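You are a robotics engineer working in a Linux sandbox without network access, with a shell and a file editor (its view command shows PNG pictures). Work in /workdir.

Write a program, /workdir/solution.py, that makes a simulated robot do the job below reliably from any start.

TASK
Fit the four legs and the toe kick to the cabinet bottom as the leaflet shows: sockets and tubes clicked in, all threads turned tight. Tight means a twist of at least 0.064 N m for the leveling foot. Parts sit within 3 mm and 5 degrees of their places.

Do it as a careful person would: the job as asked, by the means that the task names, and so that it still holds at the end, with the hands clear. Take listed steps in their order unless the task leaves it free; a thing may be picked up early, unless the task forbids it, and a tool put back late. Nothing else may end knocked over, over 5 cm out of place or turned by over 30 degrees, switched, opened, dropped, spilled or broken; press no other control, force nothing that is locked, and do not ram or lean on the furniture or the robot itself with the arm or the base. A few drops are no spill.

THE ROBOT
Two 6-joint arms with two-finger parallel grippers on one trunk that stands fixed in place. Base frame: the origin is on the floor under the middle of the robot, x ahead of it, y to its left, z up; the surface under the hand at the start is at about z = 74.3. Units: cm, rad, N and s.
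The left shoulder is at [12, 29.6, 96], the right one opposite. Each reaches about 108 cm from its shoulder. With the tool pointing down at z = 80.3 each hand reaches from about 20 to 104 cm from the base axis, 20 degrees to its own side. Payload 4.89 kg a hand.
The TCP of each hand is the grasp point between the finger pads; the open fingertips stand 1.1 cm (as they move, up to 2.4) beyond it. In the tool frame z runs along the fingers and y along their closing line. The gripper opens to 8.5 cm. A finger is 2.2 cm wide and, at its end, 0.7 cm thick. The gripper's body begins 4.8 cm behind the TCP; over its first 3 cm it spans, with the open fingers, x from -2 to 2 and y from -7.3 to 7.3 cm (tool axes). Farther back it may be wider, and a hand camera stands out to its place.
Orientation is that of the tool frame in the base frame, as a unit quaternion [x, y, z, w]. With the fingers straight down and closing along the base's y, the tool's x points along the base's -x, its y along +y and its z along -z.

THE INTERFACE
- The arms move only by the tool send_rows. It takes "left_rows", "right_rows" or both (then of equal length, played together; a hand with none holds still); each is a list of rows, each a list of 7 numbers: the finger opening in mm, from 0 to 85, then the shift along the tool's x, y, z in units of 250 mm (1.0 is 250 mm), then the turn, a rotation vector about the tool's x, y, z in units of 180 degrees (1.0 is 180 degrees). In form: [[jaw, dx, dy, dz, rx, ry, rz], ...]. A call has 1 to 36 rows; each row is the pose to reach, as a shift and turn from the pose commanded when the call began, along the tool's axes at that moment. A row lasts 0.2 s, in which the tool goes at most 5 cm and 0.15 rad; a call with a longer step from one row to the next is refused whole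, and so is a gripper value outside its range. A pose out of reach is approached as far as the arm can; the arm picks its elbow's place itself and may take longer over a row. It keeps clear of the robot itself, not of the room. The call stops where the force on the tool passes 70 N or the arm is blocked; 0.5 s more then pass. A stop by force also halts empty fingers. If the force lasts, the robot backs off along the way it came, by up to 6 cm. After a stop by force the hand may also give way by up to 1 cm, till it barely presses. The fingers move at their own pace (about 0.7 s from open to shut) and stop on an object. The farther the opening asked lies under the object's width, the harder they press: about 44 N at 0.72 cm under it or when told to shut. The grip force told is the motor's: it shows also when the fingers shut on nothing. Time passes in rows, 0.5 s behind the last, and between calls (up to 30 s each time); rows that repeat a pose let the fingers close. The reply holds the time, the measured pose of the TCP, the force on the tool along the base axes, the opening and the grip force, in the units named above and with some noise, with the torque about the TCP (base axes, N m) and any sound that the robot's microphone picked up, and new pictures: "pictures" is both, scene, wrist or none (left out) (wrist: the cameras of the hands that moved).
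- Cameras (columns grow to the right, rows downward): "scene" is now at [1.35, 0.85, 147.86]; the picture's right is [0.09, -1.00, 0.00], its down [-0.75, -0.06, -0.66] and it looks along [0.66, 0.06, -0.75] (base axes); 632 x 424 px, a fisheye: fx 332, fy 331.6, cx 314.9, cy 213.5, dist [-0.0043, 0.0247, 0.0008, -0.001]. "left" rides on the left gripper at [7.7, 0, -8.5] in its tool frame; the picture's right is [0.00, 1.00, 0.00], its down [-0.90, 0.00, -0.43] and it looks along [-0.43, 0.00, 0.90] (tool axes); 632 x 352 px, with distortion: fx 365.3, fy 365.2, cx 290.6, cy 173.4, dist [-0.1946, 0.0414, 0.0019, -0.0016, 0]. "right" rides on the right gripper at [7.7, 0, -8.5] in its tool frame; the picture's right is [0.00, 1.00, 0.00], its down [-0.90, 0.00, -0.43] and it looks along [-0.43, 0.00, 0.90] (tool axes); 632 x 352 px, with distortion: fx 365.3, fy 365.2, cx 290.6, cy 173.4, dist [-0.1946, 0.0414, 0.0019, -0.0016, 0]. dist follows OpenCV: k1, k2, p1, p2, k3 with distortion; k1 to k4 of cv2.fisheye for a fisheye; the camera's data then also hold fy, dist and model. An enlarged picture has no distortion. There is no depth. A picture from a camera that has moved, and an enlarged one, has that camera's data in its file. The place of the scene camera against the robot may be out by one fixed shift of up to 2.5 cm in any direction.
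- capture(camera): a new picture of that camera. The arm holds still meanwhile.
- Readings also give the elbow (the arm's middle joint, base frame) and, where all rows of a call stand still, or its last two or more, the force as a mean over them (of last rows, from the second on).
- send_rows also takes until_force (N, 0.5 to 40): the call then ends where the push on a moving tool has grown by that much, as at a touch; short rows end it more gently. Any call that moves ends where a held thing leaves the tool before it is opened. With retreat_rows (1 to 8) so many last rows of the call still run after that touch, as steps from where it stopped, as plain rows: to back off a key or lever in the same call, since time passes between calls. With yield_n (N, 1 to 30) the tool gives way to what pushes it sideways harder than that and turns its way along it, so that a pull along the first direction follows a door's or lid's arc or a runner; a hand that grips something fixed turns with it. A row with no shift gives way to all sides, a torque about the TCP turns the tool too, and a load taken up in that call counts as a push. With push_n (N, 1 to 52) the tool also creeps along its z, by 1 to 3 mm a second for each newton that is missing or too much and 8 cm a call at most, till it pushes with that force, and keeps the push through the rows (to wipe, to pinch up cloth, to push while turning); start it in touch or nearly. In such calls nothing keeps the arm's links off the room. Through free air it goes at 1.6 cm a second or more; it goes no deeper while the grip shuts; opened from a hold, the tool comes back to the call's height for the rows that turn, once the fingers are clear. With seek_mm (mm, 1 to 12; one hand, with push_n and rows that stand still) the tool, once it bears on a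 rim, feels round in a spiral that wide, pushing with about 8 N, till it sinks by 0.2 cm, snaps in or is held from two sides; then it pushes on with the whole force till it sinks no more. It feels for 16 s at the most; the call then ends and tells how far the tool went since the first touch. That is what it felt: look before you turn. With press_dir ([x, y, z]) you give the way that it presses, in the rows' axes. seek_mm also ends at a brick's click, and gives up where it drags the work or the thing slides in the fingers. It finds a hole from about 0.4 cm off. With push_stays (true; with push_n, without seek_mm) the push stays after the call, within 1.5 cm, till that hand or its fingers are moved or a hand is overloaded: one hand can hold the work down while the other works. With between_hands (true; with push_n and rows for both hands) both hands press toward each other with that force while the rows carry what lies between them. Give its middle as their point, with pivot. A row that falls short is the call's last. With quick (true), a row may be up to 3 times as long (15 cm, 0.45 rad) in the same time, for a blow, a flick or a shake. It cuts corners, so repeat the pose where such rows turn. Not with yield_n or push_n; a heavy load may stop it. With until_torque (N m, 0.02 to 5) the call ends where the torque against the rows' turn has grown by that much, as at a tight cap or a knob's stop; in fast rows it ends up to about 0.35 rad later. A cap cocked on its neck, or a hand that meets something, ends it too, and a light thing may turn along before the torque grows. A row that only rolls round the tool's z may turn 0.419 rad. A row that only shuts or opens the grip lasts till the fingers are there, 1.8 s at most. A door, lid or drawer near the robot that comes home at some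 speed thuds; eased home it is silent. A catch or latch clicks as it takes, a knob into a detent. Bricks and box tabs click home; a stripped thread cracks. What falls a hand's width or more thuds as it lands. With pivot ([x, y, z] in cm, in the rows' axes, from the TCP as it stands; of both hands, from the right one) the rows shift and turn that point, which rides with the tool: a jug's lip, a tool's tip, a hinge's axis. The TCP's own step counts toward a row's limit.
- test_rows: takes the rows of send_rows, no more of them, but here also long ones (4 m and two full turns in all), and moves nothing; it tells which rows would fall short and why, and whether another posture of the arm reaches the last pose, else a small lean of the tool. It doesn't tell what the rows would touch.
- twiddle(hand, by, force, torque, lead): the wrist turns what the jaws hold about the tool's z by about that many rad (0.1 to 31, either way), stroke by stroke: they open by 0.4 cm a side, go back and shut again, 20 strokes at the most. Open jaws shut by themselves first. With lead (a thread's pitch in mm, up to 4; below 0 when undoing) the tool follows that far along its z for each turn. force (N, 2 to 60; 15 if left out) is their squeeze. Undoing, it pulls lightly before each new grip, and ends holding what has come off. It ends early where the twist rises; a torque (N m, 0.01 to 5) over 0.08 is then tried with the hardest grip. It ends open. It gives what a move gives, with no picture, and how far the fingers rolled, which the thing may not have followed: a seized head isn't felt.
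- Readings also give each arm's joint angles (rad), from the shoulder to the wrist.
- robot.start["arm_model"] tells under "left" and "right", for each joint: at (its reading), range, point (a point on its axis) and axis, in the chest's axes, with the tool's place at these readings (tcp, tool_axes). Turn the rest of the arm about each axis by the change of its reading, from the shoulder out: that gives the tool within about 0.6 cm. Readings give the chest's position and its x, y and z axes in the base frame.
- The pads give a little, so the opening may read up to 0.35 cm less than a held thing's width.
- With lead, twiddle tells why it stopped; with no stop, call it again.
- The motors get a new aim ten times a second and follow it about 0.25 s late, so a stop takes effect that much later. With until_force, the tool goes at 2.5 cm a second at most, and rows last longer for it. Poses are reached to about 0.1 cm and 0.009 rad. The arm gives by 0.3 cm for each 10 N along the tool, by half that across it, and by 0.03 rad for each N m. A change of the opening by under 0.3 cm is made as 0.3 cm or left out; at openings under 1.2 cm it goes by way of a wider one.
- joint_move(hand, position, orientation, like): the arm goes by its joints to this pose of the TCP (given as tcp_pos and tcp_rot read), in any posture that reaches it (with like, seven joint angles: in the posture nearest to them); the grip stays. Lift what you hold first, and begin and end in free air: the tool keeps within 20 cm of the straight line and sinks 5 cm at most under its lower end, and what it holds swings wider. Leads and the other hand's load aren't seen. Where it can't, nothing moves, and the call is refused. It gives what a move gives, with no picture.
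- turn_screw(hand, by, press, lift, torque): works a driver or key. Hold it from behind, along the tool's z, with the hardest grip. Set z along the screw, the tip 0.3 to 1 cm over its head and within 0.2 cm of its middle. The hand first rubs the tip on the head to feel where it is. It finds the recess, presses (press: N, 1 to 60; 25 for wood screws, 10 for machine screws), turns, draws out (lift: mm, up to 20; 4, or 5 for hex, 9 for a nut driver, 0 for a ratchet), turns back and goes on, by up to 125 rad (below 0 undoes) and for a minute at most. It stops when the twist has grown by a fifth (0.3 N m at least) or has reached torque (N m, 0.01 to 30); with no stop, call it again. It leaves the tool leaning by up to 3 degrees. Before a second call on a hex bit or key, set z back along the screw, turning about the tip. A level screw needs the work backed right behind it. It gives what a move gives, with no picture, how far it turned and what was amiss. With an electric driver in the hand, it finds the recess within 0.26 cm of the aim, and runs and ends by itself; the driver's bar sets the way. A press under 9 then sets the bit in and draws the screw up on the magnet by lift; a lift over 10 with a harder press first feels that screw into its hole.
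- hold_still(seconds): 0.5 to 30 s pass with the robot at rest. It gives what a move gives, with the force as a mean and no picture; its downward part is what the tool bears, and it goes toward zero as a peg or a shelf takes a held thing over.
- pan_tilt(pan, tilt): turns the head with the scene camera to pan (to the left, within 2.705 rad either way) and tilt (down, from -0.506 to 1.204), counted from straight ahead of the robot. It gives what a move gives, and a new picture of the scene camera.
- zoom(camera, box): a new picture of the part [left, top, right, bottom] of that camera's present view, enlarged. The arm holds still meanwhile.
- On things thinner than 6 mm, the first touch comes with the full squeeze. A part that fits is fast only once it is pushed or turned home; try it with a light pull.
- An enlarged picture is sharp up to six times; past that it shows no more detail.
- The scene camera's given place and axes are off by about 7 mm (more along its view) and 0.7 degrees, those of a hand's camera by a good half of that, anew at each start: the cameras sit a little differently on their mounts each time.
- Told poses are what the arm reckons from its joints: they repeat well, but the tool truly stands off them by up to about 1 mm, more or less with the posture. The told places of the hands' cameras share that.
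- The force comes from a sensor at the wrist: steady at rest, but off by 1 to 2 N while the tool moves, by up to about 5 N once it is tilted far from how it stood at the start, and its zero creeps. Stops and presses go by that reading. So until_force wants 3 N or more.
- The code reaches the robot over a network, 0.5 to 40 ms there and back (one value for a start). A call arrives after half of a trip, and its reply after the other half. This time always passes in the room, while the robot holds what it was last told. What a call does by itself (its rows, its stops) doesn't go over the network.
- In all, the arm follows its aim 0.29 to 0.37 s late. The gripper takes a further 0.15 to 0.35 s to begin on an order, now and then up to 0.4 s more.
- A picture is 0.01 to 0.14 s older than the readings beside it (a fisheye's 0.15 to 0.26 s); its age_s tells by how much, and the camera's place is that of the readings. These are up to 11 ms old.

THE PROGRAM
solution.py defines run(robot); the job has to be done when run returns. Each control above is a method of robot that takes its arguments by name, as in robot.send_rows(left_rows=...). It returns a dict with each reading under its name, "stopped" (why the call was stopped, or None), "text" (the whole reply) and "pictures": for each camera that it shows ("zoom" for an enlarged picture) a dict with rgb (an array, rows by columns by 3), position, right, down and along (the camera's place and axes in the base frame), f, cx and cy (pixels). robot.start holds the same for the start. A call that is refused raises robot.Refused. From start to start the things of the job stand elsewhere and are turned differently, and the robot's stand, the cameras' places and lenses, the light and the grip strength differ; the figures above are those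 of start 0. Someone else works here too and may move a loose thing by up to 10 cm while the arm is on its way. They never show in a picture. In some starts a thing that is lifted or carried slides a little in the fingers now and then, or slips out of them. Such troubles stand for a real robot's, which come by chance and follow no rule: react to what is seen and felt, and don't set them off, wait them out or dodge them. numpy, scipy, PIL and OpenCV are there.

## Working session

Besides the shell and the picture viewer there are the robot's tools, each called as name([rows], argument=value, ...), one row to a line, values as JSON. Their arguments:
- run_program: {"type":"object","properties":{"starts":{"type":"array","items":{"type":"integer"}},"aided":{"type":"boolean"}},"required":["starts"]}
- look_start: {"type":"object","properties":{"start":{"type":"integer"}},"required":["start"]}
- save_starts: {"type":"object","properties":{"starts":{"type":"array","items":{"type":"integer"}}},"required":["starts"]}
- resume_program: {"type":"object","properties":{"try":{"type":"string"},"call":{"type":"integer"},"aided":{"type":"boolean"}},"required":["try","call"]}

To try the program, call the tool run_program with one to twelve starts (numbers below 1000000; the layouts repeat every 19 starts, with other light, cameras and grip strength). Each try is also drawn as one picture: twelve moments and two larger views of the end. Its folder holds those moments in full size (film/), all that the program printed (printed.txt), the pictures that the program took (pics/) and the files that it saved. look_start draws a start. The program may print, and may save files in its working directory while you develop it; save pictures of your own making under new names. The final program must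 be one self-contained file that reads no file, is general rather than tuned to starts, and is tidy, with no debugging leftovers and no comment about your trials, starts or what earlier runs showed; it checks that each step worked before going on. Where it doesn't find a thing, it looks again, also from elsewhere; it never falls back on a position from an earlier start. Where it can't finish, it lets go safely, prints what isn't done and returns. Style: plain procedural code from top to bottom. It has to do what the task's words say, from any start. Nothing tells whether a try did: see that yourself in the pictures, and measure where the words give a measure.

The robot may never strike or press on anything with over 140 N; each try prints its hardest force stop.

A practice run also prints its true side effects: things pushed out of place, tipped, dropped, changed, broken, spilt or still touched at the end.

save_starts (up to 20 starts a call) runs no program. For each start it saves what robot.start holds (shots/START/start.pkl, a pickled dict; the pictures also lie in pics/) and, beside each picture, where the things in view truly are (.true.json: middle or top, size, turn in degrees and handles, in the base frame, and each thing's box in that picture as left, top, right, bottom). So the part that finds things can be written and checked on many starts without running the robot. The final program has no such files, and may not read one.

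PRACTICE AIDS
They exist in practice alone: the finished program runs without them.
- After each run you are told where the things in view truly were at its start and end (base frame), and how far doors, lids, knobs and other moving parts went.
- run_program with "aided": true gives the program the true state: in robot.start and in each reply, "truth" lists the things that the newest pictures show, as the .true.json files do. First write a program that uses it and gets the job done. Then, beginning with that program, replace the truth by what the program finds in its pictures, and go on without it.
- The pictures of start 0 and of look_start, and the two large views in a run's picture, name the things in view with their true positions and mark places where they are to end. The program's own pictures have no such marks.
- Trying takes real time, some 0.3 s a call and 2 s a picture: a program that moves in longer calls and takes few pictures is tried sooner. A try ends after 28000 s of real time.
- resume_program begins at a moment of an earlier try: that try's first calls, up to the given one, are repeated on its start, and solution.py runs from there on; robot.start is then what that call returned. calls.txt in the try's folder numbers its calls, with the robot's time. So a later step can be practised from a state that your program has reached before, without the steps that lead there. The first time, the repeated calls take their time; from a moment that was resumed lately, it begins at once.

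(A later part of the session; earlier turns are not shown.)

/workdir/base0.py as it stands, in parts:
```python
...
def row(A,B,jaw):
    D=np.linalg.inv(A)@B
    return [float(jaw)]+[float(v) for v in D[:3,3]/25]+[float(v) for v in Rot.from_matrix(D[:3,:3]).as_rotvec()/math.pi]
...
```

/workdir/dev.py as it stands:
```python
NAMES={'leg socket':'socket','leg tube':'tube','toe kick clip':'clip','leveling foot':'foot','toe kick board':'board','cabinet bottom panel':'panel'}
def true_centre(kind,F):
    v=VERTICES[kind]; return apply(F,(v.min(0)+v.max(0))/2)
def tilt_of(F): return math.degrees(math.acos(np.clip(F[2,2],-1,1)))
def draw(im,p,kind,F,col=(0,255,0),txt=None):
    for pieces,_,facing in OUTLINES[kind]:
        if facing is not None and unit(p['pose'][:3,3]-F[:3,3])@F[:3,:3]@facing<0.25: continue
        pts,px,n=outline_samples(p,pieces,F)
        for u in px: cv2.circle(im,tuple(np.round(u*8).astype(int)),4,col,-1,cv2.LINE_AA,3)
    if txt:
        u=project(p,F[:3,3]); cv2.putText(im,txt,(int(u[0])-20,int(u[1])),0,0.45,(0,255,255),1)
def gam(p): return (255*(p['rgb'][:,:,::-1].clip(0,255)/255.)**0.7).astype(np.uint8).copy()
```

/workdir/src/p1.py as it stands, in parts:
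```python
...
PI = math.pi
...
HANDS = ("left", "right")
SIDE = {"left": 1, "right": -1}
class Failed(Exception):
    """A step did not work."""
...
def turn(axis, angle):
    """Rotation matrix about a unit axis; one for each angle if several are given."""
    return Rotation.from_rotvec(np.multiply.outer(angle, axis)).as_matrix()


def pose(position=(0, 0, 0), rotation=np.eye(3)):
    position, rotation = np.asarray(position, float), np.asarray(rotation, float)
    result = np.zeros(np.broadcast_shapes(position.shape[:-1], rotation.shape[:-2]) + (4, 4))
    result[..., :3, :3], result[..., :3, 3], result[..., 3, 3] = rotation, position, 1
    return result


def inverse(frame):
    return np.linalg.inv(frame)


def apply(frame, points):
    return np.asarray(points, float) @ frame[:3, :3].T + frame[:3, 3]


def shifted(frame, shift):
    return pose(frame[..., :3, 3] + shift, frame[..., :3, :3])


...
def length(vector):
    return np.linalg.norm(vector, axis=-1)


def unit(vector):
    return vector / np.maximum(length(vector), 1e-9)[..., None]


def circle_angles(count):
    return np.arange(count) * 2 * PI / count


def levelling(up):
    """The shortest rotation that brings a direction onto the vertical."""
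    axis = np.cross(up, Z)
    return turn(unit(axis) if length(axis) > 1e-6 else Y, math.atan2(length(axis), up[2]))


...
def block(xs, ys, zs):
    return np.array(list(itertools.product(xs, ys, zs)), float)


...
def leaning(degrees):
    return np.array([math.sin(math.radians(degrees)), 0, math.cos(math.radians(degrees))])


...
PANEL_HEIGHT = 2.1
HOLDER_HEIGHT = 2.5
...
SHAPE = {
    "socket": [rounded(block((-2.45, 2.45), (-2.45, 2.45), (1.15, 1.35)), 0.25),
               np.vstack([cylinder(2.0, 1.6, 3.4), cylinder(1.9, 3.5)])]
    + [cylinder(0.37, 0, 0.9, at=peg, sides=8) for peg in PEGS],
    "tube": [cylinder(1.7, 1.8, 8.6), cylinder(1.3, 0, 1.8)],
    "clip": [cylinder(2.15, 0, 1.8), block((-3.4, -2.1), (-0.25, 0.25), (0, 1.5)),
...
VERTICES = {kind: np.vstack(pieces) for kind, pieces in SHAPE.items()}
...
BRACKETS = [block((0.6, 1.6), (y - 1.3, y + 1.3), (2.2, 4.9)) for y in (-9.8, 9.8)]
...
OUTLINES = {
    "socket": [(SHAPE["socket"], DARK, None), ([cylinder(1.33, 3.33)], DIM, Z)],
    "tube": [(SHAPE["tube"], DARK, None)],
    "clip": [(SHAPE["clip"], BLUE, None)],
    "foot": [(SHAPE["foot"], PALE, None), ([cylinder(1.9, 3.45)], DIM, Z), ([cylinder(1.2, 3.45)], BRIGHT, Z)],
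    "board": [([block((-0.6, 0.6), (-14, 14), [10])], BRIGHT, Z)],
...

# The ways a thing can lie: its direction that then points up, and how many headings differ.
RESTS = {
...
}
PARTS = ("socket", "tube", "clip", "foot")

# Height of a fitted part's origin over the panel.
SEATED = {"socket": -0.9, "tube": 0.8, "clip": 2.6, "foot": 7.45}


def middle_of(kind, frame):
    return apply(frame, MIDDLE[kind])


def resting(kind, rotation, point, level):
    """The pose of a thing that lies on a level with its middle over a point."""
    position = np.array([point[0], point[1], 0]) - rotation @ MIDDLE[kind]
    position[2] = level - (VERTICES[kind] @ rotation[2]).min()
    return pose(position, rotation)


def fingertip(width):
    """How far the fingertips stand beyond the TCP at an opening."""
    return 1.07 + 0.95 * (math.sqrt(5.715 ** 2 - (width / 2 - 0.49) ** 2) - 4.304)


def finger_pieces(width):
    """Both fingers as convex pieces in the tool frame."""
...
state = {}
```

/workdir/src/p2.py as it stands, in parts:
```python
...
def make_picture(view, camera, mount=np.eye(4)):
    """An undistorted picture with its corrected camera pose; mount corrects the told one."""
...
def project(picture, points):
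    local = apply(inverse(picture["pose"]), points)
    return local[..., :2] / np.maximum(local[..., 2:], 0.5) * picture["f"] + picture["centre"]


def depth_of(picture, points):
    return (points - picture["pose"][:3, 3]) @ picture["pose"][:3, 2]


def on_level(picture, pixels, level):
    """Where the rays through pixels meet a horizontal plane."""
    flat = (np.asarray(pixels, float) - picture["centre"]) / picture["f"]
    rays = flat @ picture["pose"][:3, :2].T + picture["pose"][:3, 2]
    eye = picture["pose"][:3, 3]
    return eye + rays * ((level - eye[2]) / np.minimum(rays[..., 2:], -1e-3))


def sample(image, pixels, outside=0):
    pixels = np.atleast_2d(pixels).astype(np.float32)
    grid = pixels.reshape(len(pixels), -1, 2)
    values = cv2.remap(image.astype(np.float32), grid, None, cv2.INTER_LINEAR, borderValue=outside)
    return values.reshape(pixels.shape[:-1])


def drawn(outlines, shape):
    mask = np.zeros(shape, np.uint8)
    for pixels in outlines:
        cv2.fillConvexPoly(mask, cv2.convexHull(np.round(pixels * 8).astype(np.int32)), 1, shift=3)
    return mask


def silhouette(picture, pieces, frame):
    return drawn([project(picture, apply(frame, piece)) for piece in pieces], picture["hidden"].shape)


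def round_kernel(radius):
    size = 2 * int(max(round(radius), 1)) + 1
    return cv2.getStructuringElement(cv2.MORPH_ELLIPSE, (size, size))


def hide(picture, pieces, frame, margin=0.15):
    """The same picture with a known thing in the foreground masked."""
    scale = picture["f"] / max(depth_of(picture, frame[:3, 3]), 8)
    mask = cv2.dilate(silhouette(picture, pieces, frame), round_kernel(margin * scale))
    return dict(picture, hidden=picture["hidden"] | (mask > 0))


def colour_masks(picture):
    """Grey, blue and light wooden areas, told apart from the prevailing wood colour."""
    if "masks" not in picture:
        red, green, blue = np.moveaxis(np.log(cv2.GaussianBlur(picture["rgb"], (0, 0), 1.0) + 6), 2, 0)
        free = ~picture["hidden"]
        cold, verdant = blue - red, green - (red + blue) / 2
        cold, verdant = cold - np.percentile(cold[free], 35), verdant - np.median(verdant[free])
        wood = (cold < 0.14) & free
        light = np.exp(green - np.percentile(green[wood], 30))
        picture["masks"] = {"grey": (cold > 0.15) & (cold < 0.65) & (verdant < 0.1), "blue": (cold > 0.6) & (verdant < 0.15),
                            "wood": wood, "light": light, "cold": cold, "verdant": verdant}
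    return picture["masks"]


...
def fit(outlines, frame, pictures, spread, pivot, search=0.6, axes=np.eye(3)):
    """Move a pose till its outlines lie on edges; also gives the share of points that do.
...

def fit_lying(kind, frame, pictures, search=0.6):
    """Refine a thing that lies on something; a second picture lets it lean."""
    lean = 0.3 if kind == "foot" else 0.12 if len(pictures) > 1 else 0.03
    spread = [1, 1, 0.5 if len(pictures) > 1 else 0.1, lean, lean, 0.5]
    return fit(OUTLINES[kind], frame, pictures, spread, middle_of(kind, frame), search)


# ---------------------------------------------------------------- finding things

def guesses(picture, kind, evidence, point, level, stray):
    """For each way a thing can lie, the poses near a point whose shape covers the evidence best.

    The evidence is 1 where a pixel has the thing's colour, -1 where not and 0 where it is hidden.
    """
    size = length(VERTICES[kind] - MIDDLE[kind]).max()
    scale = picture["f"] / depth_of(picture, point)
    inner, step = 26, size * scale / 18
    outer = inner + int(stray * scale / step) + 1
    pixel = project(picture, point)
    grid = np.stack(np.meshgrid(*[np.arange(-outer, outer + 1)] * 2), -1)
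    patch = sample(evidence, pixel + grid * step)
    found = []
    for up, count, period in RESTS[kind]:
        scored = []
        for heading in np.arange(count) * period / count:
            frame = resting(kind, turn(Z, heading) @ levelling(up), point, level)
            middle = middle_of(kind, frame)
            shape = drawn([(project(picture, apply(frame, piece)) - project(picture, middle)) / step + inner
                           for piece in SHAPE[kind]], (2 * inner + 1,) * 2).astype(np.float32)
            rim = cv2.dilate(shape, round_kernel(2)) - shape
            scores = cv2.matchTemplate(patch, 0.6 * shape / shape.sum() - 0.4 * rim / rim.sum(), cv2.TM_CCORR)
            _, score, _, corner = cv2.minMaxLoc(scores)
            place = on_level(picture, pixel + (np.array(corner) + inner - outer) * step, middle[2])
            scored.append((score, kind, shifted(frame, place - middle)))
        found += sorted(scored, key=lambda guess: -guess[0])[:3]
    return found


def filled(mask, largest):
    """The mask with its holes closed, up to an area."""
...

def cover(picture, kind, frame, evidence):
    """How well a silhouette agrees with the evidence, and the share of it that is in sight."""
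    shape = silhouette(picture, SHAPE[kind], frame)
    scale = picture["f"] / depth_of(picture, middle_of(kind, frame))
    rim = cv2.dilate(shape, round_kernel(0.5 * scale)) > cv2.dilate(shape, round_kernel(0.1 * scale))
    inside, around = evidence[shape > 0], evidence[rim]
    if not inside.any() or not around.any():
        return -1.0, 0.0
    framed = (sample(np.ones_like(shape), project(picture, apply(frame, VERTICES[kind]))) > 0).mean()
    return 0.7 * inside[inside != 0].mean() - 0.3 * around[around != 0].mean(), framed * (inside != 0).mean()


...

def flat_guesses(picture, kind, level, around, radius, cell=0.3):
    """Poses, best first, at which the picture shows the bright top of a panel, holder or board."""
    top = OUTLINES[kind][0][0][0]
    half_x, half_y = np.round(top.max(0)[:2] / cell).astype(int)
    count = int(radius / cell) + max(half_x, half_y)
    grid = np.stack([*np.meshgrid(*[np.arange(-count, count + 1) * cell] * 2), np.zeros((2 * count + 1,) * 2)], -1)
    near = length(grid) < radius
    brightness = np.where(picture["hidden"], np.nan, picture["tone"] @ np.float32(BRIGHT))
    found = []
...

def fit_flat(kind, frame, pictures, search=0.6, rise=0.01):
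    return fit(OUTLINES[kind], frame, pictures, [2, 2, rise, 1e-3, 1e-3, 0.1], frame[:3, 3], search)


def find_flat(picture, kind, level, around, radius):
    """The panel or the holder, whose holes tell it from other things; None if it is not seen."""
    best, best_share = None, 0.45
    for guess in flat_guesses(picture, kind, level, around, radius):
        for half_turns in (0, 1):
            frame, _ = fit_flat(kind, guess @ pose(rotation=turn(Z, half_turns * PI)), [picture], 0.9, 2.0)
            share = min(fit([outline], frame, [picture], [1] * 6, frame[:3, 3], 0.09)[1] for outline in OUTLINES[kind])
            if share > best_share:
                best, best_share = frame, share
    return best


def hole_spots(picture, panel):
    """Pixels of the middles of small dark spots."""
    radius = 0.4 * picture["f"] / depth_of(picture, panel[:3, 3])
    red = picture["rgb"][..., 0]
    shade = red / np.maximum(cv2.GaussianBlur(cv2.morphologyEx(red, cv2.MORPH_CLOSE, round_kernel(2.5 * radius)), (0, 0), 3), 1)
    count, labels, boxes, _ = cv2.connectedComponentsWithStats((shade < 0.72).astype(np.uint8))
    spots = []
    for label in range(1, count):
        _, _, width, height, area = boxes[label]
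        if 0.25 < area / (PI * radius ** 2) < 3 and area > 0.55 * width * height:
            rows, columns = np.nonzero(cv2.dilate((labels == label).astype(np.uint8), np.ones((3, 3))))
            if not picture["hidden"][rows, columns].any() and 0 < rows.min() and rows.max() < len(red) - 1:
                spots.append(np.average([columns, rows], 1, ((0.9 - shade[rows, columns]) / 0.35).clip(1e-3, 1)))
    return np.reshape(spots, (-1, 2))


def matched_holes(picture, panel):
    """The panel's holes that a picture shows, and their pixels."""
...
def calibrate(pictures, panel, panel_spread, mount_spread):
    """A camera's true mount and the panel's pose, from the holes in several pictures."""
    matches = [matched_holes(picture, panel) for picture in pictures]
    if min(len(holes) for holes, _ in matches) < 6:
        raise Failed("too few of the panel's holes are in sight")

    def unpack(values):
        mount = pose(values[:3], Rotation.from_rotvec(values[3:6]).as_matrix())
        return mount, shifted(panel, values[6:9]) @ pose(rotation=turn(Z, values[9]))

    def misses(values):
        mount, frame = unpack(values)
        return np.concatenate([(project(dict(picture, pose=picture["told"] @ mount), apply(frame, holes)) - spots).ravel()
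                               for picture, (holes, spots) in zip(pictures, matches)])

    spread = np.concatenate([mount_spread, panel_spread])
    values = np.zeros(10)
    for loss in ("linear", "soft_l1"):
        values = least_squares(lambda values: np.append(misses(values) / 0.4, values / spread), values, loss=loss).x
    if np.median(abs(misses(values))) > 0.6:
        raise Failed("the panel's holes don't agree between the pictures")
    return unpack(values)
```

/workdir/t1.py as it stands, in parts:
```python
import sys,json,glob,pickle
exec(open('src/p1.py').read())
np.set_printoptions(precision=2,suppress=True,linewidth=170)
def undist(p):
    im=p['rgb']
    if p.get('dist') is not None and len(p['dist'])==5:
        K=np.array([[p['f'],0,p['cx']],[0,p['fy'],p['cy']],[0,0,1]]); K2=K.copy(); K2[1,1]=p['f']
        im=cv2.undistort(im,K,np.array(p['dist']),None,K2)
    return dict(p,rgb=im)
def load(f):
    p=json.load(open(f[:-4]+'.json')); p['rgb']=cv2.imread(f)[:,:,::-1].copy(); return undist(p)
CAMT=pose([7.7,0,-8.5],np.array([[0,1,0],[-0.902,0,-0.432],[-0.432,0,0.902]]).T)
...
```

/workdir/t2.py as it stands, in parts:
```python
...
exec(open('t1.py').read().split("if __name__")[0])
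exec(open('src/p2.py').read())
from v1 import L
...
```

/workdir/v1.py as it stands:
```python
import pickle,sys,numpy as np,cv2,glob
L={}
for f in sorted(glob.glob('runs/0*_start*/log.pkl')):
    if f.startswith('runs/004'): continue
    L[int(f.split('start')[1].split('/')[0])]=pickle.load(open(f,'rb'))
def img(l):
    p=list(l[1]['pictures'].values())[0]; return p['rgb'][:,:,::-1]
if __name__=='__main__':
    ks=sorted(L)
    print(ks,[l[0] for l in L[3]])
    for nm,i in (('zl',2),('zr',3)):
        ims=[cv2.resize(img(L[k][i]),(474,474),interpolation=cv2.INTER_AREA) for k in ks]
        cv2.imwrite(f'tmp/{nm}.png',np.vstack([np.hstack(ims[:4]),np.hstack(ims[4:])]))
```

View /workdir/tmp/a.png

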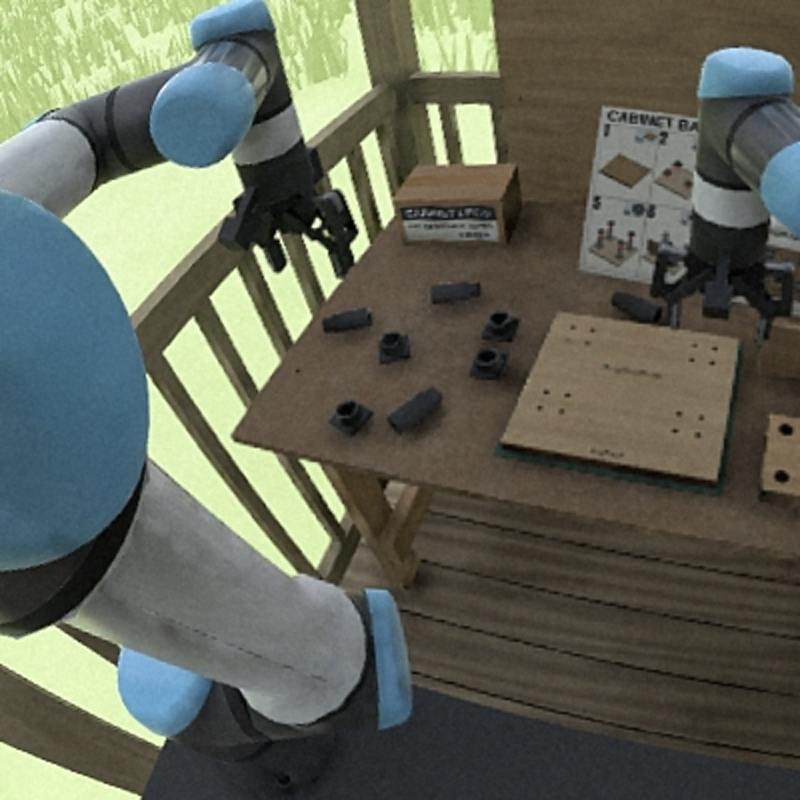

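```bash
cd /workdir; python3 - <<'E'
s=open('src/p2.py').read()
a=s.index('def fit_lying'); b=s.index('# ---------------------------------------------------------------- finding things')
s=s[:a]+'''def fit_part(kind, frame, picture, rise=0.02, lean=0.005, search=0.6):
    """Refine a part's pose; rise and lean tell how far it may leave its level."""
    return fit(OUTLINES[kind], frame, [picture], [1, 1, rise, lean, lean, 0.5], middle_of(kind, frame), search)


'''+s[b:]
s=s.replace('''        picture["masks"] = {"grey": (cold > 0.15) & (cold < 0.65) & (verdant < 0.1), "blue": (cold > 0.6) & (verdant < 0.15),
                            "wood": wood, "light": light, "cold": cold, "verdant": verdant}''','''        picture["masks"] = {"grey": (cold > 0.15) & (cold < 0.65) & (verdant < 0.1),
                            "blue": (cold > 0.6) & (verdant < 0.15), "light": light}''')
s=s.replace('''            scored.append((score, kind, shifted(frame, place - middle)))''','''            scored.append((score, rarity, kind, shifted(frame, place - middle)))''')
s=s.replace("for up, count, period in RESTS[kind]:","for up, count, period, rarity in RESTS[kind]:")
a=s.index('def cover('); b=s.index('def flat_guesses')
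s=s[:a]+'''def share_in_sight(picture, kind, frame):
    shape = silhouette(picture, SHAPE[kind], frame) > 0
    framed = sample(np.ones_like(shape), project(picture, apply(frame, VERTICES[kind]))) > 0
    return framed.mean() * (1 - picture["hidden"][shape].mean()) if shape.any() else 0.0


def cover(picture, kind, frame, evidence):
    """How much of a silhouette has the right colour, and how much of its surroundings has not."""
    shape = silhouette(picture, SHAPE[kind], frame)
    scale = picture["f"] / depth_of(picture, middle_of(kind, frame))
    rim = cv2.dilate(shape, round_kernel(0.6 * scale)) > cv2.dilate(shape, round_kernel(0.15 * scale))
    inside, around = evidence[shape > 0], evidence[rim]
    return (inside > 0).sum() / max((inside != 0).sum(), 1), (around < 0).sum() / max((around != 0).sum(), 1)


def part_evidence(picture, colour):
    scale = picture["f"] / (picture["pose"][2, 3] - state["table"])
    mask = filled(colour_masks(picture)[colour] & ~picture["hidden"], 12 * scale ** 2)
    return np.where(picture["hidden"], 0, 2 * mask - 1).astype(np.float32)


def find_parts(picture):
    """All loose parts that a picture shows on the table around the panel."""
    ground = on_level(picture, np.stack(np.indices(picture["hidden"].shape)[::-1], -1), state["table"] + 1.7)
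    scales = picture["f"] / depth_of(picture, ground)
    region = within_work_area(ground) & ~drawn([project(picture, wall) for wall in state["walls"]], scales.shape).astype(bool)
    found = []
    for colour in ("blue", "grey"):
        evidence = part_evidence(picture, colour)
        untried = (evidence > 0) & region
        for _ in range(20):
            thickness = cv2.distanceTransform(np.pad(untried, 1).astype(np.uint8), cv2.DIST_L2, 3)[1:-1, 1:-1] / scales
            seed = np.unravel_index(thickness.argmax(), thickness.shape)
            if thickness[seed] < 0.75:
                break
            core = length(ground - ground[seed]) < thickness[seed] + 0.5
            light = np.percentile(colour_masks(picture)["light"][core & untried], 85)
            kinds = ["clip"] if colour == "blue" else ["foot"] * int(light > 0.95) + ["socket", "tube"] * int(light < 1.2)
            part = best_part(picture, kinds, evidence, seed[::-1])
            untried &= ~core
            if part:
                found.append(part)
                taken = cv2.dilate(silhouette(picture, SHAPE[part["kind"]], part["pose"]), round_kernel(0.1 * scales[seed])) > 0
                untried &= ~taken
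                evidence[taken] = 0
    return found


def within_work_area(points):
    offset = points - state["panel"][:3, 3]
    return (offset[..., 0] > -23) & (offset[..., 0] < 42) & (abs(offset[..., 1]) < 64)


def levels_near(point):
    """The heights at which a part may lie near a point."""
    x, y, _ = abs(apply(inverse(state["panel"]), point))
    levels = [state["table"]] * int(x > 12 or y > 13) + [state["table"] + PANEL_HEIGHT] * int(x < 15 and y < 16)
    if state["holder"] is not None and abs(apply(inverse(state["holder"]), point)[:2]).max() < 7:
        levels += [state["table"] + HOLDER_HEIGHT - 1.5, state["table"] + HOLDER_HEIGHT]
    return levels


def best_part(picture, kinds, evidence, pixel):
    """The part, if any, that explains the coloured area around a pixel."""
    candidates = []
    for level in levels_near(on_level(picture, pixel, state["table"] + 3)):
        point = on_level(picture, pixel, level + 1.7)
        for kind in kinds:
            candidates += guesses(picture, kind, evidence, point, level, 3.5 if kind == "tube" else 2)

    def rated(kind, rarity, frame, edges):
        inside, around = cover(picture, kind, frame, evidence)
        return {"kind": kind, "pose": frame, "rarity": rarity, "sight": share_in_sight(picture, kind, frame),
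                "score": (0.6 * edges + 0.4 * around) * inside - rarity if around > 0.55 else 0}

    candidates = sorted((guess for guess in candidates if guess[0] > 0.3), key=lambda guess: guess[1] - guess[0])
    parts = [rated(kind, rarity, *fit_part(kind, frame, picture)) for _, rarity, kind, frame in candidates[:8]]
    if not parts:
        return None
    best = max(parts, key=lambda part: part["score"])
    rise = 0.5 if depth_of(picture, best["pose"][:3, 3]) < 35 else 0.1
    loose = rated(best["kind"], best["rarity"] + 0.04, *fit_part(best["kind"], best["pose"], picture, rise, 0.3))
    best = max(best, loose, key=lambda part: part["score"])
    return best if best["score"] > 0.42 and best["sight"] > 0.4 else None


def find_walls(picture):
    """The leaflet and labelled cartons: large grey faces, each with a block of room behind it."""
    scale = picture["f"] / depth_of(picture, state["panel"][:3, 3] + 25 * X)
    faces = filled(colour_masks(picture)["grey"], 150 * scale ** 2).astype(np.uint8)
    faces = cv2.morphologyEx(faces, cv2.MORPH_OPEN, np.ones((int(3 * scale), int(11 * scale))))
    eye, walls = picture["pose"][:3, 3], []
    for contour in cv2.findContours(faces, cv2.RETR_EXTERNAL, cv2.CHAIN_APPROX_SIMPLE)[0]:
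        corners = cv2.approxPolyDP(cv2.convexHull(contour), 1.2 * scale, True)[:, 0].astype(float)
        steps = np.roll(corners, -1, 0) - corners
        bottom = steps[:, 0].argmin()
        left, right = on_level(picture, [corners[bottom] + steps[bottom], corners[bottom]], state["table"])
        middle, along = (left + right) / 2, unit(right - left)
        behind = np.cross(Z, along)
        if not within_work_area(middle - 8 * X) or length(right - left) < 10 or behind[0] < 0.7:
            continue
        crest = on_level(picture, corners[corners[:, 1].argmin()], state["table"])
        height = (eye[2] - state["table"]) * (1 - (middle - eye) @ behind / ((crest - eye) @ behind))
        rim = 2 if height < 15 else 0
        half = length(right - left) / 2 + 1 + rim
        walls.append(middle + block((-half, half), (-rim, 18), (0, height + 1 + 2 * rim)) @ np.array([along, behind, Z]))
    return walls


'''+s[b:]
s=s.replace('''def fit_flat(kind, frame, pictures, search=0.6, rise=0.01):
    return fit(OUTLINES[kind], frame, pictures, [2, 2, rise, 1e-3, 1e-3, 0.1], frame[:3, 3], search)''','''def fit_flat(outlines, frame, picture, search=0.6, rise=0.01):
    return fit(outlines, frame, [picture], [2, 2, rise, 1e-4, 1e-4, 0.1], frame[:3, 3], search)


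def share_on_edges(outlines, frame, picture):
    return fit(outlines, frame, [picture], [1] * 6, frame[:3, 3], 0.09)[1]''')
a=s.index('def find_flat('); b=s.index('def hole_spots')
s=s[:a]+'''def find_flat(picture, kind, outlines, level, around, radius, rise=0.01):
    """The panel, holder or board near a point; None if it is not seen."""
    best, best_share = None, 0.4
    for guess in flat_guesses(picture, kind, level, around, radius):
        for half_turns in (0, 1):
            frame, _ = fit_flat(outlines, guess @ pose(rotation=turn(Z, half_turns * PI)), picture, 0.9, rise)
            share = min(share_on_edges(some, frame, picture) for some in (outlines[:1], outlines[1:] or outlines))
            if share > best_share:
                best, best_share = frame, share
    return best


'''+s[b:]
s=s.replace('''    matches = [matched_holes(picture, panel) for picture in pictures]
    if min(len(holes) for holes, _ in matches) < 6:
        raise Failed("too few of the panel's holes are in sight")
''','''    matches = [(picture, *matched_holes(picture, panel)) for picture in pictures]
    matches = [match for match in matches if len(match[1]) > 8]
    if len(matches) < 0.6 * len(pictures):
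        raise Failed("too few of the panel's holes are in sight")
''').replace("for picture, (holes, spots) in zip(pictures, matches)])","for picture, holes, spots in matches])")
open('src/p2.py','w').write(s)
s=open('src/p1.py').read()
a=s.index('# The ways a thing can lie'); b=s.index('PARTS = (')
s=s[:a]+'''# The ways a part can lie: its direction that then points up, the number and range of its
# headings, and a handicap for the ways that are unusual.
RESTS = {
    "socket": [(Z, 6, PI / 2, 0), (-Z, 6, PI / 2, 0.08), (leaning(110), 16, 2 * PI, 0.08)],
    "tube": [(X, 24, 2 * PI, 0), (Z, 1, 0, 0.1), (-Z, 1, 0, 0.1)],
    "clip": [(Z, 24, 2 * PI, 0), (leaning(175), 24, 2 * PI, 0.05), (Y, 16, 2 * PI, 0.08)],
    "foot": [(Z, 1, 0, 0), (leaning(25), 12, 2 * PI, 0.05), (leaning(49), 16, 2 * PI, 0), (X, 16, 2 * PI, 0),
             (-Z, 1, 0, 0.1)],
}
'''+s[b:]
s=s.replace('''SEATED = {"socket": -0.9, "tube": 0.8, "clip": 2.6, "foot": 7.45}''','''SEATED = {"socket": -0.9, "tube": 0.8, "clip": 2.6, "foot": 7.45}
# The same where it first meets the part that takes it.
MOUTH = {"socket": 0.0, "tube": 2.6, "clip": 9.4, "foot": 9.4}''')
open('src/p1.py','w').write(s)
E
cat > src/p3.py <<'E'


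# ---------------------------------------------------------------- room and reach

ARM_BASE = {"left": np.array([6.0, 42, 96]), "right": np.array([6.0, -42, 96])}
LONGEST_STRETCH = 81.4
DOWN = np.diag([-1.0, 1, -1])
CAMERA_PLACE, CAMERA_AXIS = np.array([7.7, 0, -8.5]), unit(np.array([-0.43, 0, 0.9]))


def tool_rotation(heading, tilt=0.0):
    """Fingers down, camera on the side away from the heading, then tipped toward the heading."""
    return turn(Z, heading) @ turn(Y, -np.asarray(tilt)) @ DOWN


def arm_posture(hand, tools):
    """Swing, pitch, lean and roll of the wrist, stretch of the arm, and points along the wrist."""
    along, camera_side = tools[..., :3, 2], tools[..., :3, 0]
    wrist = tools[..., :3, 3] - 24.2 * along
    offset = wrist - ARM_BASE[hand]
    swing = np.arctan2(offset[..., 1], offset[..., 0]) + SIDE[hand] * np.arcsin(13.4 / length(offset[..., :2]).clip(14))
    outward = np.stack([np.cos(swing), np.sin(swing), 0 * swing], -1)
    across = np.cross(Z, outward)
    link = unit(np.cross(along, across))
    joint = wrist - 10 * link
    stretch = np.hypot(((joint - ARM_BASE[hand]) * outward).sum(-1), joint[..., 2] - ARM_BASE[hand][2])
    angles = np.stack([swing, np.arctan2(link[..., 2], (link * outward).sum(-1)), np.arcsin((along * across).sum(-1).clip(-1, 1)),
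                       np.arctan2((np.cross(link, camera_side) * along).sum(-1), -(link * camera_side).sum(-1))], -1)
    points = [wrist, (wrist + joint) / 2] + [joint + SIDE[hand] * side * across for side in (0, 7, 13)]
    return angles, stretch, np.stack(points, -2)


def wrist_rotation(angles):
    swing, pitch, lean, roll = np.moveaxis(angles, -1, 0)
    return turn(Z, swing) @ turn(Y, -pitch) @ turn(X, lean) @ turn(Z, roll) @ DOWN


def strain(hand, tools, rise=0.0):
    """How awkward poses are for an arm that must also get so much higher; infinite out of reach."""
    angles, stretch, points = arm_posture(hand, shifted(tools, rise * Z))
    _, pitch, lean, roll = np.moveaxis(angles, -1, 0)
    possible = (stretch < LONGEST_STRETCH) & (abs(roll) < 2.95) & (abs(lean) < 1.05) & (pitch > -0.9) & (pitch < 1.3)
    possible &= (points[..., 0].min(-1) > 14) & (length(points[..., :2]).min(-1) > 28)
    possible &= abs(points[..., 1] - state["panel"][1, 3]).max(-1) < 78
    cost = 0.015 * (stretch - 74).clip(0) ** 2 + 0.04 * roll ** 2 + 0.3 * lean ** 2 + 0.8 * pitch.clip(max=0) ** 2
    return np.where(possible, cost, np.inf)


def within_reach(hand, tools):
    """The poses, drawn in toward the shoulder as far as it takes."""
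    for _ in range(4):
        excess = (arm_posture(hand, tools)[1] - LONGEST_STRETCH + 0.05).clip(0)
        tools = shifted(tools, unit((ARM_BASE[hand] - tools[..., :3, 3]) * (X + Y)) * 1.1 * excess[..., None])
    return tools


def gripper_balls(width):
    """The gripper and its camera as balls in the tool frame: x, y, z and radius."""
    tip, half = fingertip(width), width / 2
    finger = [(x, half + 0.35, tip - back, 0.37) for x in (-0.8, 0, 0.8) for back in (0.33, 1.1)]
    finger += [(side * x, y, z, radius) for side in (-1, 1) for x, y, z, radius in (
        (0.5, half + 0.65, tip - 2, 0.65), (0.5, half + 0.7, tip - 3.1, 0.7), (0.4, half + 1, tip - 4.3, 1.1),
        (0.8, half + 1.9, tip - 5.6, 1.2), (0.7, min(half + 2.2, 6), tip - 7, 1.4), (0.3, 5.3, -8, 2))]
    body = [(0, y, -6.8, 2) for y in (-2, 0, 2)] + [(0, 0, z, 4.2) for z in (-11, -14.5, -18, -21)]
    return np.vstack([finger, np.multiply(finger, [1, -1, 1, 1]), body, [(8.2, 0, -9.6, 3.4), (-4, 0, -9.8, 3)]])


def footprint(points):
    """An upright prism round some points: middle, direction, half sides, corner radius and top."""
    hull = cv2.convexHull(points[:, :2].astype(np.float32))
    (x, y), (first, second), degrees = cv2.minAreaRect(hull)
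    radius = min(first, second) / 2 if cv2.contourArea(hull) < 0.88 * first * second else 0
    angle = math.radians(degrees)
    return [x, y, math.cos(angle), math.sin(angle), first / 2 - radius, second / 2 - radius, radius, points[:, 2].max()]


def seat(kind, leg, height=None):
    """The pose of a part on a leg, fitted unless a height over the panel is given."""
    return state["panel"] @ pose([*leg, SEATED[kind] if height is None else height])


def fitted_pieces(kinds=PARTS, without=None):
    """The pieces of the parts fitted so far, in the panel's frame."""
    return [apply(place, piece) for (kind, leg), place in state["fitted"].items()
            if kind in kinds and leg != without for piece in SHAPE[kind][:3 if kind == "clip" else 2]]


def obstacles(without_part=None, without_leg=None):
    solids = [apply(state["panel"], piece) for piece in SHAPE["panel"] + fitted_pieces(without=without_leg)]
    solids += state["walls"]
    if state["holder"] is not None:
        solids.append(apply(state["holder"], VERTICES["holder"]))
    if state["stand"] is not None:
        solids.append(apply(state["stand"], block((-2.3, 2.3), (-5.1, 5.1), [1.5])))
    if state["board"] is not None:
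        solids += [apply(state["board"], piece) for piece in SHAPE["board"] + BRACKETS]
    for part in state["loose"]:
        if part is not without_part:
            solids += [apply(part["pose"], piece) for piece in SHAPE[part["kind"]][:3]]
    return np.array([footprint(points) for points in solids])


def distance_to(prisms, points):
    """Signed distance from each point to the nearest prism."""
    nearest = np.full(points.shape[:-1], 50.0)
    for x, y, cos, sin, half_x, half_y, radius, top in prisms:
        dx, dy, above = points[..., 0] - x, points[..., 1] - y, points[..., 2] - top
        u, v = abs(dx * cos + dy * sin) - half_x, abs(dy * cos - dx * sin) - half_y
        beside = np.hypot(u.clip(0), v.clip(0)) + np.maximum(u, v).clip(max=0) - radius
        nearest = np.minimum(nearest, np.hypot(beside.clip(0), above.clip(0)) + np.maximum(beside, above).clip(max=0))
    return nearest


def clearance(hand, tools, width, prisms, floor, load=np.zeros((0, 3))):
    """The gap between each pose of the hand, with its load, and what stands higher than the floor."""
    balls = np.vstack([gripper_balls(width), np.c_[load, np.zeros(len(load))]])
    centres = balls[:, :3] @ np.swapaxes(tools[..., :3, :3], -1, -2) + tools[..., None, :3, 3]
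    centres = np.concatenate([centres, arm_posture(hand, tools)[2]], -2)
    radii = np.append(balls[:, 3], [6.5] * 5)
    gaps = (distance_to(prisms[prisms[:, 7] > floor + 0.35], centres) - radii).min(-1)
    return np.where((centres[..., 2] - radii).min(-1) > floor + 0.05, gaps, -1)


def blocked(eyes, points, prisms):
    """The share of the points that each eye can't see."""
    rays = unit(eyes[..., None, :] - points)
    probes = points[:, None] + rays[..., None, :] * np.arange(1, 16, 0.7)[:, None]
    return (distance_to(prisms, probes) < 0).any(-1).mean(-1)


# ---------------------------------------------------------------- choosing grasps

# Width across the pads, and the grips: where the fingers' middle line crosses the part's axis,
# and how far below that the fingertips may come.
GRIPS = {
    "socket": (4.0, [(3.0, 1.25)]),
    "flange": (5.4, [(1.25, 1.2)]),
    "tube": (3.4, [(5.6, 1.6), (4.6, 1.6), (6.8, 1.6)]),
    "clip": (4.3, [(1.4, 1.25)]),
    "foot": (5.05, [(2.75, 1.4), (3.0, 0.9)]),
}
# The tilts of the hand against the part's axis with which it can be fitted: least, best and most.
FITTING_TILTS = {"socket": (-0.31, 0, 0.8), "tube": (0.55, 0.8, 1.1), "clip": (-0.31, 0, 0.65), "foot": (0, 0, 0.11)}


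def squared_up(kind, frame):
    """The same pose, with a round part spun about its axis till its y axis is level."""
    if kind not in ("tube", "foot") or abs(frame[2, 2]) > 0.999:
        return frame
    across = unit(np.cross(Z, frame[:3, 2]))
    return pose(frame[:3, 3], np.array([np.cross(across, frame[:3, 2]), across, frame[:3, 2]]).T)


def grasps(kind, frame):
    """Tool poses in the part's frame that come from above, their costs and tilts, and the width."""
    name = "flange" if kind == "socket" and frame[2, 2] < 0.5 else kind
    width, grips = GRIPS[name]
    headings = circle_angles(4 if name == "flange" else 24)
    if kind == "clip":
        headings = headings[abs(np.sin(headings)) < 0.72]
    tilts = np.append(np.arange(-21, 21) * 0.15, [0.04, 0.07, 0.1] if kind == "foot" else [])
    heading, tilt, grip = (values.ravel() for values in np.meshgrid(headings, tilts, np.arange(len(grips))))
    crossing, drop = np.array(grips)[grip].T
    rotations = tool_rotation(heading, tilt)
    pointing = (frame[2, :3] @ rotations)[:, 1:]
    slant = abs(tilt) if name in ("socket", "clip") and frame[2, 2] > 0.5 else np.arccos(-pointing[:, 1].clip(-1, 1))
    beyond = ((drop - 1.1 * np.sin(slant)) / np.cos(slant).clip(0.3)).clip(0.3, 1.3)
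    tools = pose(np.outer(crossing, Z) - rotations[:, :, 2] * (fingertip(width) - beyond)[:, None], rotations)
    usable = (abs(pointing[:, 0]) < 0.2) & (pointing[:, 1] < -0.42)
    costs = 0.25 * grip + 8 * abs(pointing[:, 0]) + 0.5 * (1 + pointing[:, 1]) + 9 * (name == "flange")
    return tools[usable], costs[usable], np.where(name == "flange", PI, tilt[usable]), width


def pose_costs(hand, tools, width, prisms, floor, rise, load=np.zeros((0, 3))):
    """The cost of putting the hand at each pose from above."""
    costs = np.maximum(strain(hand, tools), strain(hand, tools, rise))
    reachable = np.isfinite(costs)
    gaps = clearance(hand, tools[reachable], width, prisms, floor, load)
    costs[reachable] += np.where(gaps > 0.05, 0.5 / gaps.clip(0.05, 2), np.inf)
    return costs


def bottom_of(kind, frame):
    return apply(frame, VERTICES[kind])[:, 2].min()


def pick_costs(hand, part, tools, width):
    """Costs of the grasps of a lying part, and for each how far to open the fingers."""
    prisms, floor = obstacles(part), bottom_of(part["kind"], part["pose"])
    openings = width + np.array([1.6, 0.7])
    costs = [pose_costs(hand, part["pose"] @ tools, opening, prisms, floor, 4) + extra
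             for opening, extra in zip(openings, (0, 0.8))]
    return np.min(costs, 0), openings[np.argmin(costs, 0)]


def seat_choices(kind, leg):
    count = {"socket": 4, "clip": 1}.get(kind, 36)
    return seat(kind, leg) @ pose(rotation=turn(Z, circle_angles(count)))


def seat_costs(hand, kind, leg, tools, width):
    rise = MOUTH[kind] - SEATED[kind] + 0.6
    return pose_costs(hand, tools, width + 1.6, obstacles(without_leg=leg), state["panel"][2, 3], rise)


def direct_plan(part, leg):
    """The best grasp, by either hand, with which a part can go straight to its seat."""
    kind = part["kind"]
    tools, costs, tilts, width = grasps(kind, part["pose"])
    least, best, most = FITTING_TILTS[kind]
    fitting = (tilts >= least) & (tilts <= most)
    tools, costs = tools[fitting], (costs + (8 if kind == "foot" else 1.5) * abs(tilts - best))[fitting]
    plan = {"cost": np.inf}
    for hand in HANDS:
        totals, openings = pick_costs(hand, part, tools, width)
        good = np.flatnonzero(np.isfinite(totals))
        if len(good):
            placing = seat_costs(hand, kind, leg, seat_choices(kind, leg)[:, None] @ tools[good], width)
            totals = totals[good] + costs[good] + placing.min(0)
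            if totals.min() < plan["cost"]:
                choice = good[totals.argmin()]
                plan = {"cost": totals.min(), "hand": hand, "grasp": tools[choice], "opening": openings[choice],
                        "width": width, "stage": None}
    return plan


def staging_places(kind, up):
    """Poses in which a part can be laid on the free middle of the panel."""
    return np.array([resting(kind, turn(Z, heading) @ levelling(up), apply(state["panel"], [x, 0, 0]), state["panel"][2, 3])
                     for x in (-7, 2) for heading in circle_angles(12)])


def staging_costs(hand, kind, places, tools, width, without_part=None):
    """Costs of laying a part at each place with each grasp."""
    prisms = obstacles(without_part)
    costs = pose_costs(hand, places[:, None] @ tools, width + 1.6, prisms, state["panel"][2, 3], 3)
    room = np.array([distance_to(prisms[1:], apply(place, VERTICES[kind])).min() for place in places])
    return np.where((room > 1)[:, None] & ((places[:, None] @ tools)[..., 2, 2] < -0.42), costs, np.inf)


def staged_plan(part, leg):
    """The best way to lay a part down anew, so that it can be fitted from there or is nearer to it."""
    kind = part["kind"]
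    tools, costs, _, width = grasps(kind, part["pose"])
    picks = {hand: pick_costs(hand, part, tools, width) for hand in HANDS}
    ups = {"socket": [Z, leaning(110)], "tube": [X], "clip": [Z, Y], "foot": [Z, X]}[kind]
    plan = {"cost": np.inf}
    for up in ups if part["pose"][2, 2] < -0.5 else ups[:1]:
        places, options = staging_places(kind, up), []
        for hand, (picking, openings) in picks.items():
            good = np.flatnonzero(np.isfinite(picking))
            if len(good):
                totals = staging_costs(hand, kind, places, tools[good], width, part) + (picking + costs)[good]
                options += [(row.min(), hand, place, good[row.argmin()]) for place, row in zip(places, totals)]
        for cost, hand, place, choice in sorted(options, key=lambda option: option[0])[:16]:
            if cost + 3 < plan["cost"]:
                cost += 3 + (direct_plan({"kind": kind, "pose": place}, leg)["cost"] if up is ups[0] else 30)
            else:
                break
            if cost < plan["cost"]:
                plan = {"cost": cost, "hand": hand, "grasp": tools[choice], "opening": picks[hand][1][choice],
                        "width": width, "stage": place}
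    return plan


def plan_for(part, leg):
    part["pose"] = squared_up(part["kind"], part["pose"])
    plan = direct_plan(part, leg)
    if plan["cost"] > 6:
        plan = min(plan, staged_plan(part, leg), key=lambda option: option["cost"])
    return dict(plan, part=part)
E
cat > t6.py <<'E'
import json,time,sys,pickle
for f in ('p1','p2','p3'): exec(open(f'src/{f}.py').read())
exec(open('dev.py').read())
np.set_printoptions(precision=2,suppress=True,linewidth=170)
exec(open('t1.py').read().split("exec(open('src/p1.py').read())")[1].split("if __name__")[0])
from v1 import L
CAL=pickle.load(open('tmp/CAL.pkl','rb'))
def pic(k,i,mount=np.eye(4)):
    l=L[k][i]; cam=list(l[1]['pictures'])[0]; p=make_picture(undist(l[1]['pictures'][cam]),cam if cam!='zoom' else 'scene',mount)
    if cam!='zoom': p=hide(p,finger_pieces(8.5),p['told']@inverse(CAMT),0.25)
    return p
def world(k):
    state.update(table=74.,panel=CAL[k,'P'],holder=None,board=None,stand=None,walls=[],loose=[],fitted={})
    z=[pic(k,i,CAL[k,'scene']) for i in (2,3)]
    state['walls']=find_walls(z[0])+find_walls(z[1])
    P=state['panel'][:3,3]
    state['holder']=find_flat(z[1],'holder',OUTLINES['holder'],76.5,P+[0,-30,0],25)
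    B=find_flat(z[1],'board',OUTLINES['board'],84.5,P+[0,-30,0],25)
    if B is not None and B[0,0]<0: B=B@pose(rotation=turn(Z,PI))
    state['board']=state['stand']=B
    state['loose']=find_parts(z[0])+find_parts(z[1])
    return z
if __name__=='__main__':
  for k in sorted(L):
    t0=time.time(); z=world(k); P=state['panel'][:3,3]
    print('start',k,'%.1fs'%(time.time()-t0),'holder',state['holder'] is not None and state['holder'][:3,3]-P,'board',state['board'] is not None and state['board'][:3,3]-P,'walls',[(w[[0,4]].mean(0)[:2].round().tolist(),round(w[:,2].max())) for w in state['walls']])
    allT=[t for l in L[k] for t in l[1]['truth']]; s=''
    for f in state['loose']:
        c=true_centre(f['kind'],f['pose']); t=min([t for t in allT if NAMES.get(t['name'])==f['kind']],key=lambda t:length(c-t['centre']))
        e=length(c-t['centre']); dt=tilt_of(f['pose'])-t['tilt']
        s+=' %s%.2f'%(f['kind'][0],f['score'])+('' if e<0.7 and abs(dt)<10 else '(e%.1f t%.0f)'%(e,dt))
    print('  ',s)
E
python3 t6.py
```

```text
start 3 7.6s holder False board [  8.98 -32.56  -1.6 ] walls [([99.0, 59.0], 86), ([92.0, 7.0], 103)]
    s0.90 s0.88 s0.86 s0.90 t0.69 t0.61 t0.59 t0.73 t0.46(e12.7 t0) c0.95 c0.94 f0.95 f0.94 f0.79 f0.47(e8.6 t90) f0.72 f0.53(e17.2 t90) f0.66(e11.1 t90)
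start 4 6.8s holder False board [  9.37 -32.51  -1.6 ] walls [([109.0, 59.0], 86), ([107.0, 30.0], 106), ([104.0, 6.0], 101)]
    s0.84 s0.90 s0.84 s0.80 t0.77 t0.74 t0.81 t0.72 c0.91 c0.69 f0.86 f0.98 f0.95(e1.3 t90) f0.97(e1.2 t90) f0.48(e22.4 t-0)
start 6 6.7s holder False board [  9.25 -32.57  -1.6 ] walls [([109.0, 44.0], 86), ([102.0, 10.0], 106), ([104.0, -13.0], 105)]
    s0.90 s0.93 s0.93 s0.81 f0.46(e83.0 t90) f0.48(e83.3 t90) t0.87 t0.74 t0.78 f0.44(e83.6 t90) t0.64 f0.44(e85.0 t90) f0.49(e87.3 t90) f0.45(e88.4 t90) c0.92 f0.93 f0.53(e12.6 t90) f0.92 f0.89
start 7 8.4s holder False board [  8.91 -32.58  -1.59] walls [([114.0, 44.0], 86), ([104.0, 6.0], 107), ([102.0, -11.0], 107)]
    s0.90 s0.90 s0.95 s0.82 f0.47(e80.5 t41) f0.44(e79.8 t41) f0.47(e82.3 t41) t0.83(e0.8 t3) t0.88 t0.81 f0.45(e85.8 t41) t0.62 f0.43(e90.5 t41) f0.49(e87.8 t41) f0.43(e92.8 t41) c0.85 c0.94 f0.92 f0.93 f0.84(e1.6 t80) s0.48(e57.7 t0) f0.54(e14.7 t0) f0.92 f0.54(e26.9 t90)
start 9 9.7s holder False board [  9.17 -32.43  -1.6 ] walls [([114.0, 59.0], 86)]
    s0.82 s0.86 s0.88 s0.76 f0.46(e43.1 t81) t0.79 f0.43(e76.0 t90) f0.48(e79.9 t90) f0.46(e82.2 t90) t0.75 t0.66 t0.58 f0.44(e93.3 t90) c0.87 c0.85 f0.90 f0.98(e1.4 t90) f0.97(e1.2 t0) f0.89
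start 10 6.6s holder False board [  9.77 -32.4   -1.61] walls [([114.0, 40.0], 86), ([107.0, 9.0], 107), ([107.0, -13.0], 107)]
    s0.80 s0.91 s0.75 s0.89 f0.42(e83.4 t90) t0.70 f0.47(e81.8 t90) t0.63 t0.58 t0.64 f0.44(e81.7 t90) f0.42(e87.8 t90) f0.49(e85.4 t90) c0.88 f0.92(e1.0 t80) f0.92(e1.0 t90) f0.82(e1.1 t82) f0.63 f0.46(e9.2 t90)
start 14 6.5s holder False board [  9.53 -32.46  -1.6 ] walls [([98.0, 50.0], 87), ([94.0, -10.0], 101)]
    s0.92 s0.87 s0.88 s0.84 t0.70 t0.65 f0.43(e81.2 t41) f0.47(e83.8 t90) t0.70 f0.43(e86.0 t90) t0.58 c0.87 c0.95 f0.85 f0.89 f0.86
start 15 5.5s holder False board [  9.7  -32.64  -1.6 ] walls [([98.0, 49.0], 86), ([91.0, 24.0], 105), ([91.0, -3.0], 101)]
    s0.88 s0.88 s0.88 s0.89 t0.79 t0.77 t0.79 t0.66 c0.90 c0.95 f0.93 f0.88(e1.0 t90) f0.94 f0.89(e1.0 t90)
```

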